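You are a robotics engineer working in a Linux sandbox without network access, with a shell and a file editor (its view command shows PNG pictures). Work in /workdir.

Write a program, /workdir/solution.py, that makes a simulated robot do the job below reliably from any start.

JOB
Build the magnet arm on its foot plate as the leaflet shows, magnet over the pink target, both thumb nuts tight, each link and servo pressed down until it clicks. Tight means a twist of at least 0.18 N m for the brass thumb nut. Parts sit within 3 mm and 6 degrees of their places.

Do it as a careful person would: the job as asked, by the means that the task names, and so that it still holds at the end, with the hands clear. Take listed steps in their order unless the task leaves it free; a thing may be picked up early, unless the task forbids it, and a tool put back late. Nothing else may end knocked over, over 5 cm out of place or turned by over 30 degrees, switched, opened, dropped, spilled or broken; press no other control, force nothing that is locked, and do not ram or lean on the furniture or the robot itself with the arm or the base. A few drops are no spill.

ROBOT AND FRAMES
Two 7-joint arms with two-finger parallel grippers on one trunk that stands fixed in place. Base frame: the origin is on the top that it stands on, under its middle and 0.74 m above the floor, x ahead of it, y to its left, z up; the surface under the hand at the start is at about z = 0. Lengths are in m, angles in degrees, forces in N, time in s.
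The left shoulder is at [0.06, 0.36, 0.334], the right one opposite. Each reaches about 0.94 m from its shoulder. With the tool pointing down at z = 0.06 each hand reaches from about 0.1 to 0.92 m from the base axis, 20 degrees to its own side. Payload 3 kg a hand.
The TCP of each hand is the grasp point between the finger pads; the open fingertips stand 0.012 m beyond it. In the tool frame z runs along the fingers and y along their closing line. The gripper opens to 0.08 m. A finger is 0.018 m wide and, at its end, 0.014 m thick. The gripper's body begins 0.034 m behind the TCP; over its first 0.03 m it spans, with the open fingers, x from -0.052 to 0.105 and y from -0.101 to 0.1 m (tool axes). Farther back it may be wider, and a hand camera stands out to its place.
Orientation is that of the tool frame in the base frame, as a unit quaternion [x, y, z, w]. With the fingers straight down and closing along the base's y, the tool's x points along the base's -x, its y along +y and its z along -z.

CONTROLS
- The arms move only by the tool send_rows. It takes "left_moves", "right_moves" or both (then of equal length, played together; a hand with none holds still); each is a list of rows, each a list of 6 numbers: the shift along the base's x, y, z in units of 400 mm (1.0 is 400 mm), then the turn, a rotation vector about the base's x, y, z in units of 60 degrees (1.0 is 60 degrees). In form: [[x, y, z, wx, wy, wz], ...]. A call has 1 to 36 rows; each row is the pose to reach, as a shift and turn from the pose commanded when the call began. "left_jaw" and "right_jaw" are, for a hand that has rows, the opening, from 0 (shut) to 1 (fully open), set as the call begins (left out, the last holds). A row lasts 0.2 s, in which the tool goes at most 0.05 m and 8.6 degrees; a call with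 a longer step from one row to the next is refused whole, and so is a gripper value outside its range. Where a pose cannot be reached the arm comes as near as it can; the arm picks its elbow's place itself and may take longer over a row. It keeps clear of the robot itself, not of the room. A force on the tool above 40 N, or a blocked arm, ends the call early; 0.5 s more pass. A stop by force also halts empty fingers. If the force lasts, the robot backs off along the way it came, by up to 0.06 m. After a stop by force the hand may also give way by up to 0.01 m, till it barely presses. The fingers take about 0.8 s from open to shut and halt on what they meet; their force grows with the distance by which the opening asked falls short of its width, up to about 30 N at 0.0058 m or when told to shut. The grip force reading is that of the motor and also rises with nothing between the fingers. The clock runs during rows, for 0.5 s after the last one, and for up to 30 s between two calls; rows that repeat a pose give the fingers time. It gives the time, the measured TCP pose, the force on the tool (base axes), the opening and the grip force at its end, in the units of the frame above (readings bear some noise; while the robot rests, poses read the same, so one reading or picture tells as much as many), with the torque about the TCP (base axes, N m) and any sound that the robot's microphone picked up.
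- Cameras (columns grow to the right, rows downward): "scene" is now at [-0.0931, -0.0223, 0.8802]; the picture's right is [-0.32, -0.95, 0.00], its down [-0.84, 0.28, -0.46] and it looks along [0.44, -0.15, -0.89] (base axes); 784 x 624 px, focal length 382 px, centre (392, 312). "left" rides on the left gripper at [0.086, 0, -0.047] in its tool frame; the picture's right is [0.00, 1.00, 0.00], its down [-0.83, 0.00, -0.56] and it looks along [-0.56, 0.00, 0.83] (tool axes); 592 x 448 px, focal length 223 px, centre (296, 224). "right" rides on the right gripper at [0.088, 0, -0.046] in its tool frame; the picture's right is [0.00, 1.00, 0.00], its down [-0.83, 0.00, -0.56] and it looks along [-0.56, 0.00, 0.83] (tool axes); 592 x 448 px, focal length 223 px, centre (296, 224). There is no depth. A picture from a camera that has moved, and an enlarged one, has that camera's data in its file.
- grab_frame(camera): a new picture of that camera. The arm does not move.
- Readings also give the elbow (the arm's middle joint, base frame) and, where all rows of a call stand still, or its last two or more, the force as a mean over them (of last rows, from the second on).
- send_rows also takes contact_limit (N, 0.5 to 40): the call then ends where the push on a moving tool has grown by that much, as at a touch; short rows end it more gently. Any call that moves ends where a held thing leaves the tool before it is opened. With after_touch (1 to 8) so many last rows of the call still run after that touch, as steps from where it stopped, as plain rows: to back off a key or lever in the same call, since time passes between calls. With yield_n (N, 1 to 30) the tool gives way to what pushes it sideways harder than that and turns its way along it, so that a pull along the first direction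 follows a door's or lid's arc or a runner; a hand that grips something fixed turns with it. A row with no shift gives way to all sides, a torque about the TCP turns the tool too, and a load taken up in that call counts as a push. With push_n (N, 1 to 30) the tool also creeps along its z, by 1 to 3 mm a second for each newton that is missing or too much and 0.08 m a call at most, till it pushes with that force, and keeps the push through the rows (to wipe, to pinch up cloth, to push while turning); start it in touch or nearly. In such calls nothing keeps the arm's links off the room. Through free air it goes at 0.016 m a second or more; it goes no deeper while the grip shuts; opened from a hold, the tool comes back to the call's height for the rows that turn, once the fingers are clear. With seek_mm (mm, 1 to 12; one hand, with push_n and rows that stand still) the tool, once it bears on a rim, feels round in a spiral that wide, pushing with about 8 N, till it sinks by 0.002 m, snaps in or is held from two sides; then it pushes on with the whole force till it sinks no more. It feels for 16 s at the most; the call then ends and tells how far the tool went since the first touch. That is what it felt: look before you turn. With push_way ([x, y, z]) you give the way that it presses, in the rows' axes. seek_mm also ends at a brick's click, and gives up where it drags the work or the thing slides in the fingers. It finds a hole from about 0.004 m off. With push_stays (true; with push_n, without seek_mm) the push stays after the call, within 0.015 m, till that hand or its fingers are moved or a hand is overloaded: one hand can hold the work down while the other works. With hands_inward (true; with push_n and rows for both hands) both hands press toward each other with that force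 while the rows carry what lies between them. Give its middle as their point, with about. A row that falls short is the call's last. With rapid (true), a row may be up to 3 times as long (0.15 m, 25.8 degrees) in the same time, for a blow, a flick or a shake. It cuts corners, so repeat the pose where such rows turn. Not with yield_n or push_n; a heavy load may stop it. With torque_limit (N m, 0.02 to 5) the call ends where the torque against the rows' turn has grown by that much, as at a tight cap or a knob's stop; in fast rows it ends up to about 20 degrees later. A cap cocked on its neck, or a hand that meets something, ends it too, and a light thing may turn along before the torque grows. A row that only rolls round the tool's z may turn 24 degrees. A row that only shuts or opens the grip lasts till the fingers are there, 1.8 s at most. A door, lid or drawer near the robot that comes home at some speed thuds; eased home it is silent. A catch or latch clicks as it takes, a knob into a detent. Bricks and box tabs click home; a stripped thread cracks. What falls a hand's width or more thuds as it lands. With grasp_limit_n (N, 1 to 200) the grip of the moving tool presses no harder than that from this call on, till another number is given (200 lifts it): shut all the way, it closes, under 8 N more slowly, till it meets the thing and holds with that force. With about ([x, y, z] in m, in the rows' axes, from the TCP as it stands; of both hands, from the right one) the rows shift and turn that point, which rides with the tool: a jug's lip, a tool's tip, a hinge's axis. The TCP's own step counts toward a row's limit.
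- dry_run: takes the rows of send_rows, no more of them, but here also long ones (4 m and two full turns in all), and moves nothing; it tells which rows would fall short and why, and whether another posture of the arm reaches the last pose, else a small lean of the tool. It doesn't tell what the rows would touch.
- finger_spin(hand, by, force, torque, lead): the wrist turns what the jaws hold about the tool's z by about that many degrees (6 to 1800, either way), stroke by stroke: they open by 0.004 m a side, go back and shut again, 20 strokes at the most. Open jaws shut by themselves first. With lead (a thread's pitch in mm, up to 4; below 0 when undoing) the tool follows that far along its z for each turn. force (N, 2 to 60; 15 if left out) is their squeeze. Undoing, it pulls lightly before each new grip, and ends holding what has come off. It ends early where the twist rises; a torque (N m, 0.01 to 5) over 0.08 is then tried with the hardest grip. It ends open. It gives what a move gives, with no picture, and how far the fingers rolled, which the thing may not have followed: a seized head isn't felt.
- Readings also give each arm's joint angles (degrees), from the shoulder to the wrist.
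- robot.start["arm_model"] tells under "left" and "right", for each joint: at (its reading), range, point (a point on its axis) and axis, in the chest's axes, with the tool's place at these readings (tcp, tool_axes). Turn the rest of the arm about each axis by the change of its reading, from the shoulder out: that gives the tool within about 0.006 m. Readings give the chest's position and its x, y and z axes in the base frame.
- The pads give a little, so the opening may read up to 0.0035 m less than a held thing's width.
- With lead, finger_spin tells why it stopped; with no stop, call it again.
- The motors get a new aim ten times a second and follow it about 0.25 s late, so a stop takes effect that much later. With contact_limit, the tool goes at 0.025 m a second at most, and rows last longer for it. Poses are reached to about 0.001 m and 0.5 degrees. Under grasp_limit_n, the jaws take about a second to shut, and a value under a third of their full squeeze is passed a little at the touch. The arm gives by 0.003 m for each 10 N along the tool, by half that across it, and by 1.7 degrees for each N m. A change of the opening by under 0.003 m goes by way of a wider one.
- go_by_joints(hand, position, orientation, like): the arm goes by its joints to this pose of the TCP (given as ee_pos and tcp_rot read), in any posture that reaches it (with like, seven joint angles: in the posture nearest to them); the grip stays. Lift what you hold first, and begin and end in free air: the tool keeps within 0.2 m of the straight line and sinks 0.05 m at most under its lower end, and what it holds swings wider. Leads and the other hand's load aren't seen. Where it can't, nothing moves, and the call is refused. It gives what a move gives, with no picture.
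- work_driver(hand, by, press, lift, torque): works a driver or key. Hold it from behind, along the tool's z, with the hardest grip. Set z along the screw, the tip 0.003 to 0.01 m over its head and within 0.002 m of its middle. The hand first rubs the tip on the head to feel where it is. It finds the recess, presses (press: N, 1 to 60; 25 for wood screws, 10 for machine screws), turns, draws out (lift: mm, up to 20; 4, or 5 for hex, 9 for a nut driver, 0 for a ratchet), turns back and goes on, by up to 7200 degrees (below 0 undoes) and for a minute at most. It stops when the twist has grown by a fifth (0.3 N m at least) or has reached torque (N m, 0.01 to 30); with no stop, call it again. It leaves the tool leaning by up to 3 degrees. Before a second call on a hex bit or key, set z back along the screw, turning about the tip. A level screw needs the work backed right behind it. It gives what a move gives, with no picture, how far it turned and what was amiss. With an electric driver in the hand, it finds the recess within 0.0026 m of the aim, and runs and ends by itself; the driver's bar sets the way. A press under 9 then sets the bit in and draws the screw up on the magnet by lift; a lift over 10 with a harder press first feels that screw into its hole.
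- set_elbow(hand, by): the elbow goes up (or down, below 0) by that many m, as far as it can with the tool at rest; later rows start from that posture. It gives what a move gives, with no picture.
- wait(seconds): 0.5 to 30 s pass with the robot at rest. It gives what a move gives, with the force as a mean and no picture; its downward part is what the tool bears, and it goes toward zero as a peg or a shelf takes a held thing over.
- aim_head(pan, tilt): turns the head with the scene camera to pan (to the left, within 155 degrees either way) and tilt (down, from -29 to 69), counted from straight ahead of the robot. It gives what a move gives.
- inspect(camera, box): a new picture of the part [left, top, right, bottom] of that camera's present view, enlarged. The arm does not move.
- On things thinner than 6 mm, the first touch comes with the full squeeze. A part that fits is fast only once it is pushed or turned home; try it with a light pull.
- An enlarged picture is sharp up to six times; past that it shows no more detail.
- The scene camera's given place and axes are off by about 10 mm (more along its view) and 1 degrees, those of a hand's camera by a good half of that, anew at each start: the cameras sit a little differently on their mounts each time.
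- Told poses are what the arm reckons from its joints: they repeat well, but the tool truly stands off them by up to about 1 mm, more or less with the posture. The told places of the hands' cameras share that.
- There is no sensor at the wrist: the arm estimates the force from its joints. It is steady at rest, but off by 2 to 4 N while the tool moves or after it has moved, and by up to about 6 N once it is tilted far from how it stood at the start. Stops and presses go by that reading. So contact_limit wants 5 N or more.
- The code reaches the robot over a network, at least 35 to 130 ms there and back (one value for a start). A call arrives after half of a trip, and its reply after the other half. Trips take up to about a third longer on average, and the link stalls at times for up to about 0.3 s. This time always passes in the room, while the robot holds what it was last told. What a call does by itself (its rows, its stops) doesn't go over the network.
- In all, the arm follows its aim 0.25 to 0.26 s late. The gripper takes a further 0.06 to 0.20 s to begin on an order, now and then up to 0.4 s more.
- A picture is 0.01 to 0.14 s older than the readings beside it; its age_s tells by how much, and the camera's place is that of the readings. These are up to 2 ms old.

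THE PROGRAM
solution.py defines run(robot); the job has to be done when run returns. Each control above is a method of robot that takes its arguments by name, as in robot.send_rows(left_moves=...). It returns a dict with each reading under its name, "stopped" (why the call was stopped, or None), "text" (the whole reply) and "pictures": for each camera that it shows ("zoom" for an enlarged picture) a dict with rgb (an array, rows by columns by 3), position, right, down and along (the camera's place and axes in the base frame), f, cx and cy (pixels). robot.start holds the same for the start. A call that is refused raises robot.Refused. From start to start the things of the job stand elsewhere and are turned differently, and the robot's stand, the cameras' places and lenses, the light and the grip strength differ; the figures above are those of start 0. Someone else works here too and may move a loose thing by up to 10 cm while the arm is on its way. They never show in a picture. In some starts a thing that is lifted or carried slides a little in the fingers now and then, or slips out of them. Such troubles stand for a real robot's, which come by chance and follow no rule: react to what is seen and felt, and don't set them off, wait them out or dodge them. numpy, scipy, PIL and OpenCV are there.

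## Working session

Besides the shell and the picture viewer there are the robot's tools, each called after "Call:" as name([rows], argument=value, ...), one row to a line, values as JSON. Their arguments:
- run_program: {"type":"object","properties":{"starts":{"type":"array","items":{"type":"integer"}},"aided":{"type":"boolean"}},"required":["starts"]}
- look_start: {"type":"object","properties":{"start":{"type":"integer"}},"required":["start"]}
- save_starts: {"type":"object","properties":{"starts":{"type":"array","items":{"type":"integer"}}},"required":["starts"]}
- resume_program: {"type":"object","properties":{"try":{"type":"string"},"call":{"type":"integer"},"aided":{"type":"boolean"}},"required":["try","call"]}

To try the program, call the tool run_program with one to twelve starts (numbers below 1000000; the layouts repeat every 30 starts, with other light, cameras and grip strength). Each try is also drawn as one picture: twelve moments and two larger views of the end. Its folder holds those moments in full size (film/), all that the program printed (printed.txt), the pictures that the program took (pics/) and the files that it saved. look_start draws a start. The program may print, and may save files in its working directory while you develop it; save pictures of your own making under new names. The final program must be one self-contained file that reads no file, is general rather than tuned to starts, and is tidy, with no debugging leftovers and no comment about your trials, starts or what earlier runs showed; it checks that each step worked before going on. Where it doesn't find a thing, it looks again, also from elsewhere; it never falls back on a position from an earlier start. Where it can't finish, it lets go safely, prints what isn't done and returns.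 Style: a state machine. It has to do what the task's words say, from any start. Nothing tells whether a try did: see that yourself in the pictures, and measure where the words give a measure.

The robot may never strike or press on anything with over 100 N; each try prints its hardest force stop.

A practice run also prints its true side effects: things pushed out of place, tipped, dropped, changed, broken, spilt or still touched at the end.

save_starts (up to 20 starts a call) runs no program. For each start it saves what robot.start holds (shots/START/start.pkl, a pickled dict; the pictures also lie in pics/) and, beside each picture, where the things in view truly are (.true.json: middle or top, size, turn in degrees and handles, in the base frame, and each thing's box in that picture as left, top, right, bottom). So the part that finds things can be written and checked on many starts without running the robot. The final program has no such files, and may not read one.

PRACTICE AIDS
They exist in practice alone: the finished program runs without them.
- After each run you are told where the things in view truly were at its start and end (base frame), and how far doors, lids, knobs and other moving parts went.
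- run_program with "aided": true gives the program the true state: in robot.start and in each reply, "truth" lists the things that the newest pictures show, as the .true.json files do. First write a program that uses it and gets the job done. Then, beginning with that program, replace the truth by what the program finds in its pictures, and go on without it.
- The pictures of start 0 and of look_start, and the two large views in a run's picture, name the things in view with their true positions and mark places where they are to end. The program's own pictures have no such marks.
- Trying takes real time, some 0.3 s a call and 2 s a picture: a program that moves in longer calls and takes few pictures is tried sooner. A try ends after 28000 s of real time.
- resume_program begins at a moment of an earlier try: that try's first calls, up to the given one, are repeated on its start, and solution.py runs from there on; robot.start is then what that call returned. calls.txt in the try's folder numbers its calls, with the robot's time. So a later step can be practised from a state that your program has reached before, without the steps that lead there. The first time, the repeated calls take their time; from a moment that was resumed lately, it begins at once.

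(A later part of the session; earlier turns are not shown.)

View /tmp/ends.png

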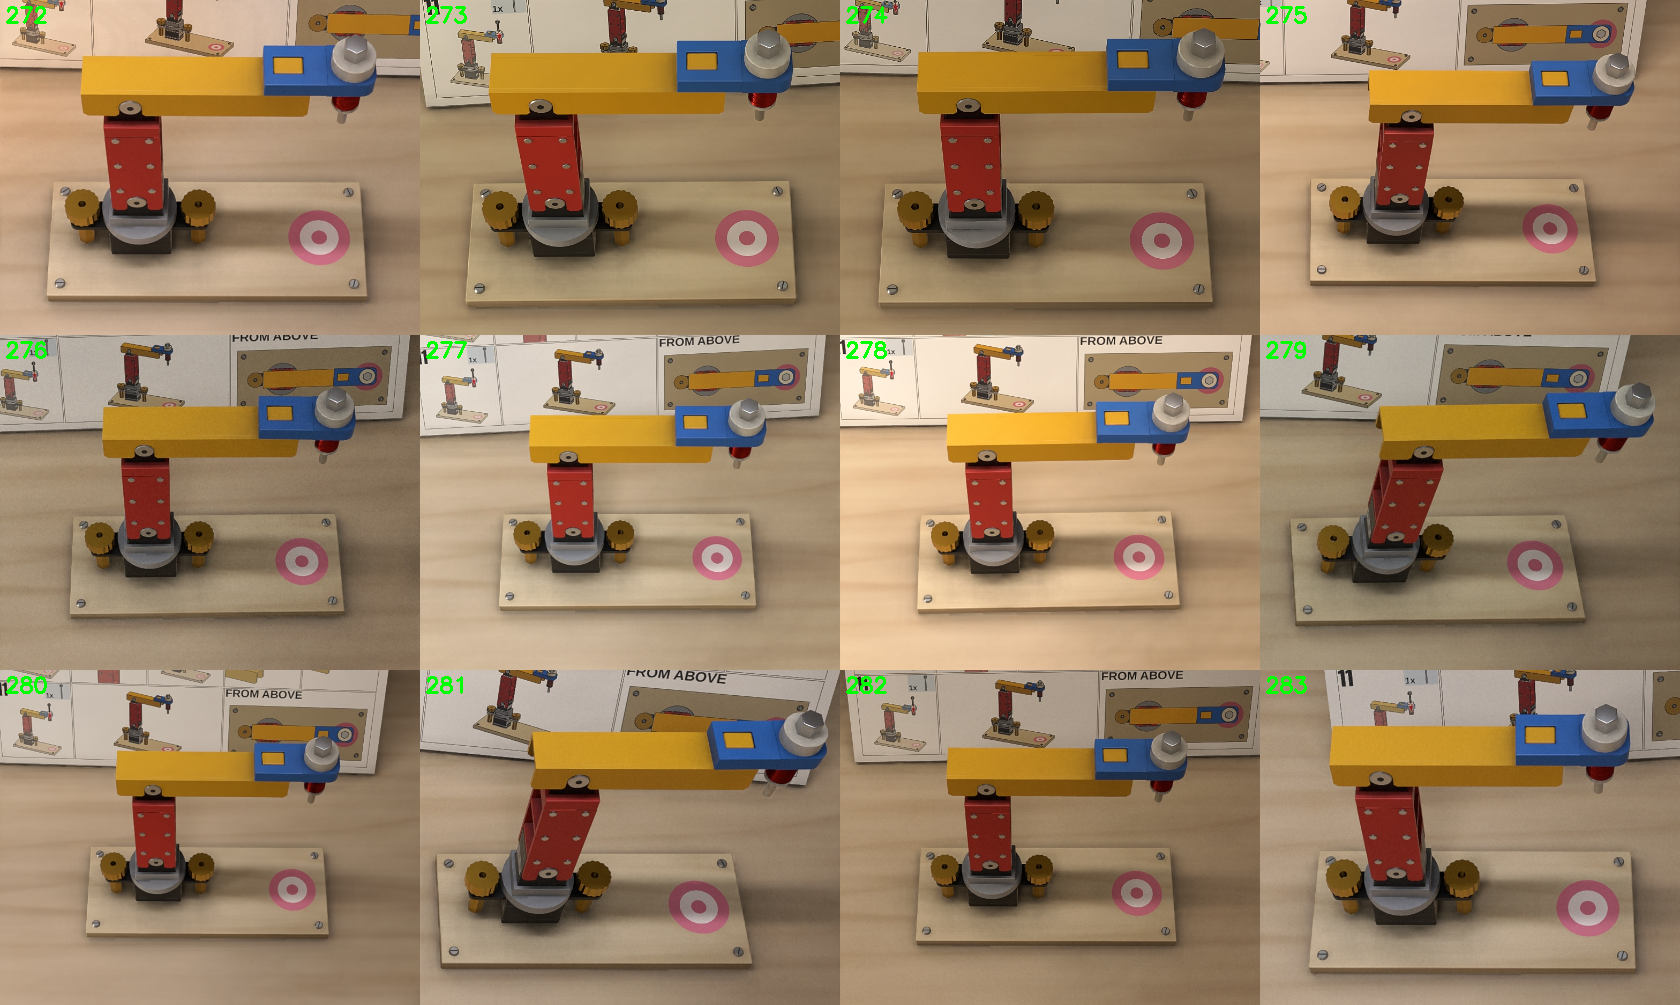

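View /tmp/m274.png

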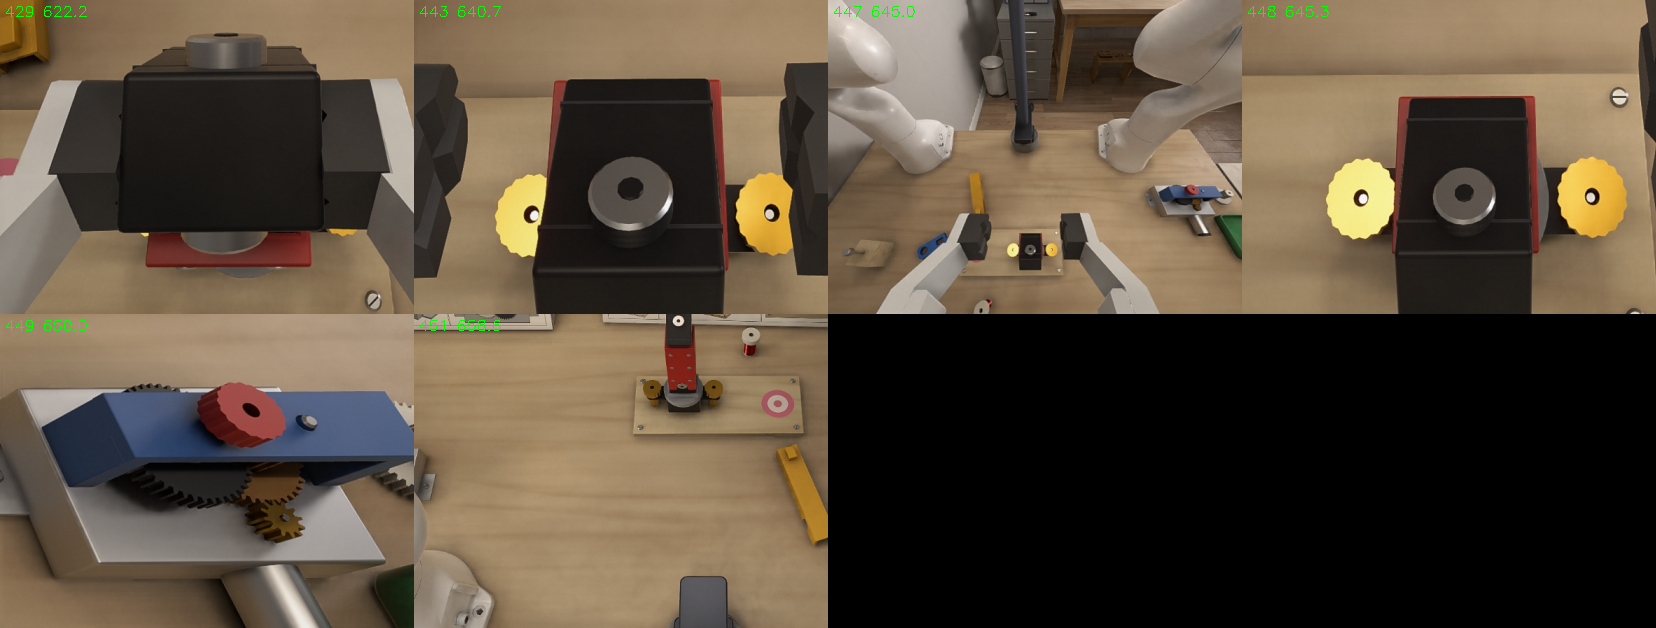

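```bash
cd /workdir; cmp solution.py runs/048_start283/solution.py && echo "same file as the one tried"; grep -nE "open\(|pickle|np\.load|imread|imwrite|truth|DEV|#D|[Dd]ebug|trial|layout|earlier run|sleep" solution.py; echo "--"; head -24 solution.py; grep -n "print(" solution.py; python -m pyflakes solution.py 2>/dev/null | head; for s in $(seq 272 283); do echo "$s slips $(grep -c 'slipped out' runs/048_start$s/printed.txt) thuds $(grep -c thud runs/048_start$s/printed.txt) met $(grep -c 'met something' runs/048_start$s/printed.txt) pops $(grep -c pop runs/048_start$s/printed.txt) $(tail -1 runs/048_start$s/printed.txt)"; done
```

```text
same file as the one tried
--
"""Builds the magnet arm on its foot plate.

A state machine (Job) surveys the table, calibrates the cameras on the foot plate and then takes the parts
one by one, in the leaflet's order: it plans a hand and a grip, measures the part and its seat by fitting
edge models to close-up pictures, inserts it, presses or tightens it and looks whether it sits.
Whatever goes wrong leads to RECOVER, which backs out, looks again and plans anew.
"""
import math
from collections import Counter
from contextlib import suppress
from dataclasses import dataclass, field, replace
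from enum import Enum, auto
from functools import cache, cached_property, partial
from itertools import islice, pairwise, product

import cv2
import numpy as np
from scipy.ndimage import correlate1d
from scipy.optimize import least_squares
from scipy.spatial import ConvexHull, cKDTree
from scipy.spatial.distance import cdist
from scipy.spatial.transform import Rotation

MM = 0.001
1078:        print(f"{self.readings['clock']:5.0f} s  {news}")
2940:        print("Not in place at the end: " + ", ".join(names) if names else "The magnet arm is built.")
2946:        print(f"Stopped because {self.trouble or 'no move helped'}. Not done: {', '.join(undone)}.")
272 slips 3 thuds 2 met 0 pops 0 The magnet arm is built.
273 slips 3 thuds 2 met 0 pops 0 The magnet arm is built.
274 slips 0 thuds 0 met 0 pops 0 The magnet arm is built.
275 slips 0 thuds 0 met 0 pops 0 The magnet arm is built.
276 slips 1 thuds 0 met 1 pops 0 The magnet arm is built.
277 slips 0 thuds 0 met 0 pops 0 The magnet arm is built.
278 slips 0 thuds 0 met 0 pops 0 The magnet arm is built.
279 slips 0 thuds 0 met 0 pops 0 The magnet arm is built.
280 slips 1 thuds 1 met 0 pops 0 The magnet arm is built.
281 slips 0 thuds 0 met 0 pops 0 The magnet arm is built.
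282 slips 0 thuds 0 met 0 pops 0 The magnet arm is built.
283 slips 0 thuds 0 met 0 pops 0 The magnet arm is built.
```

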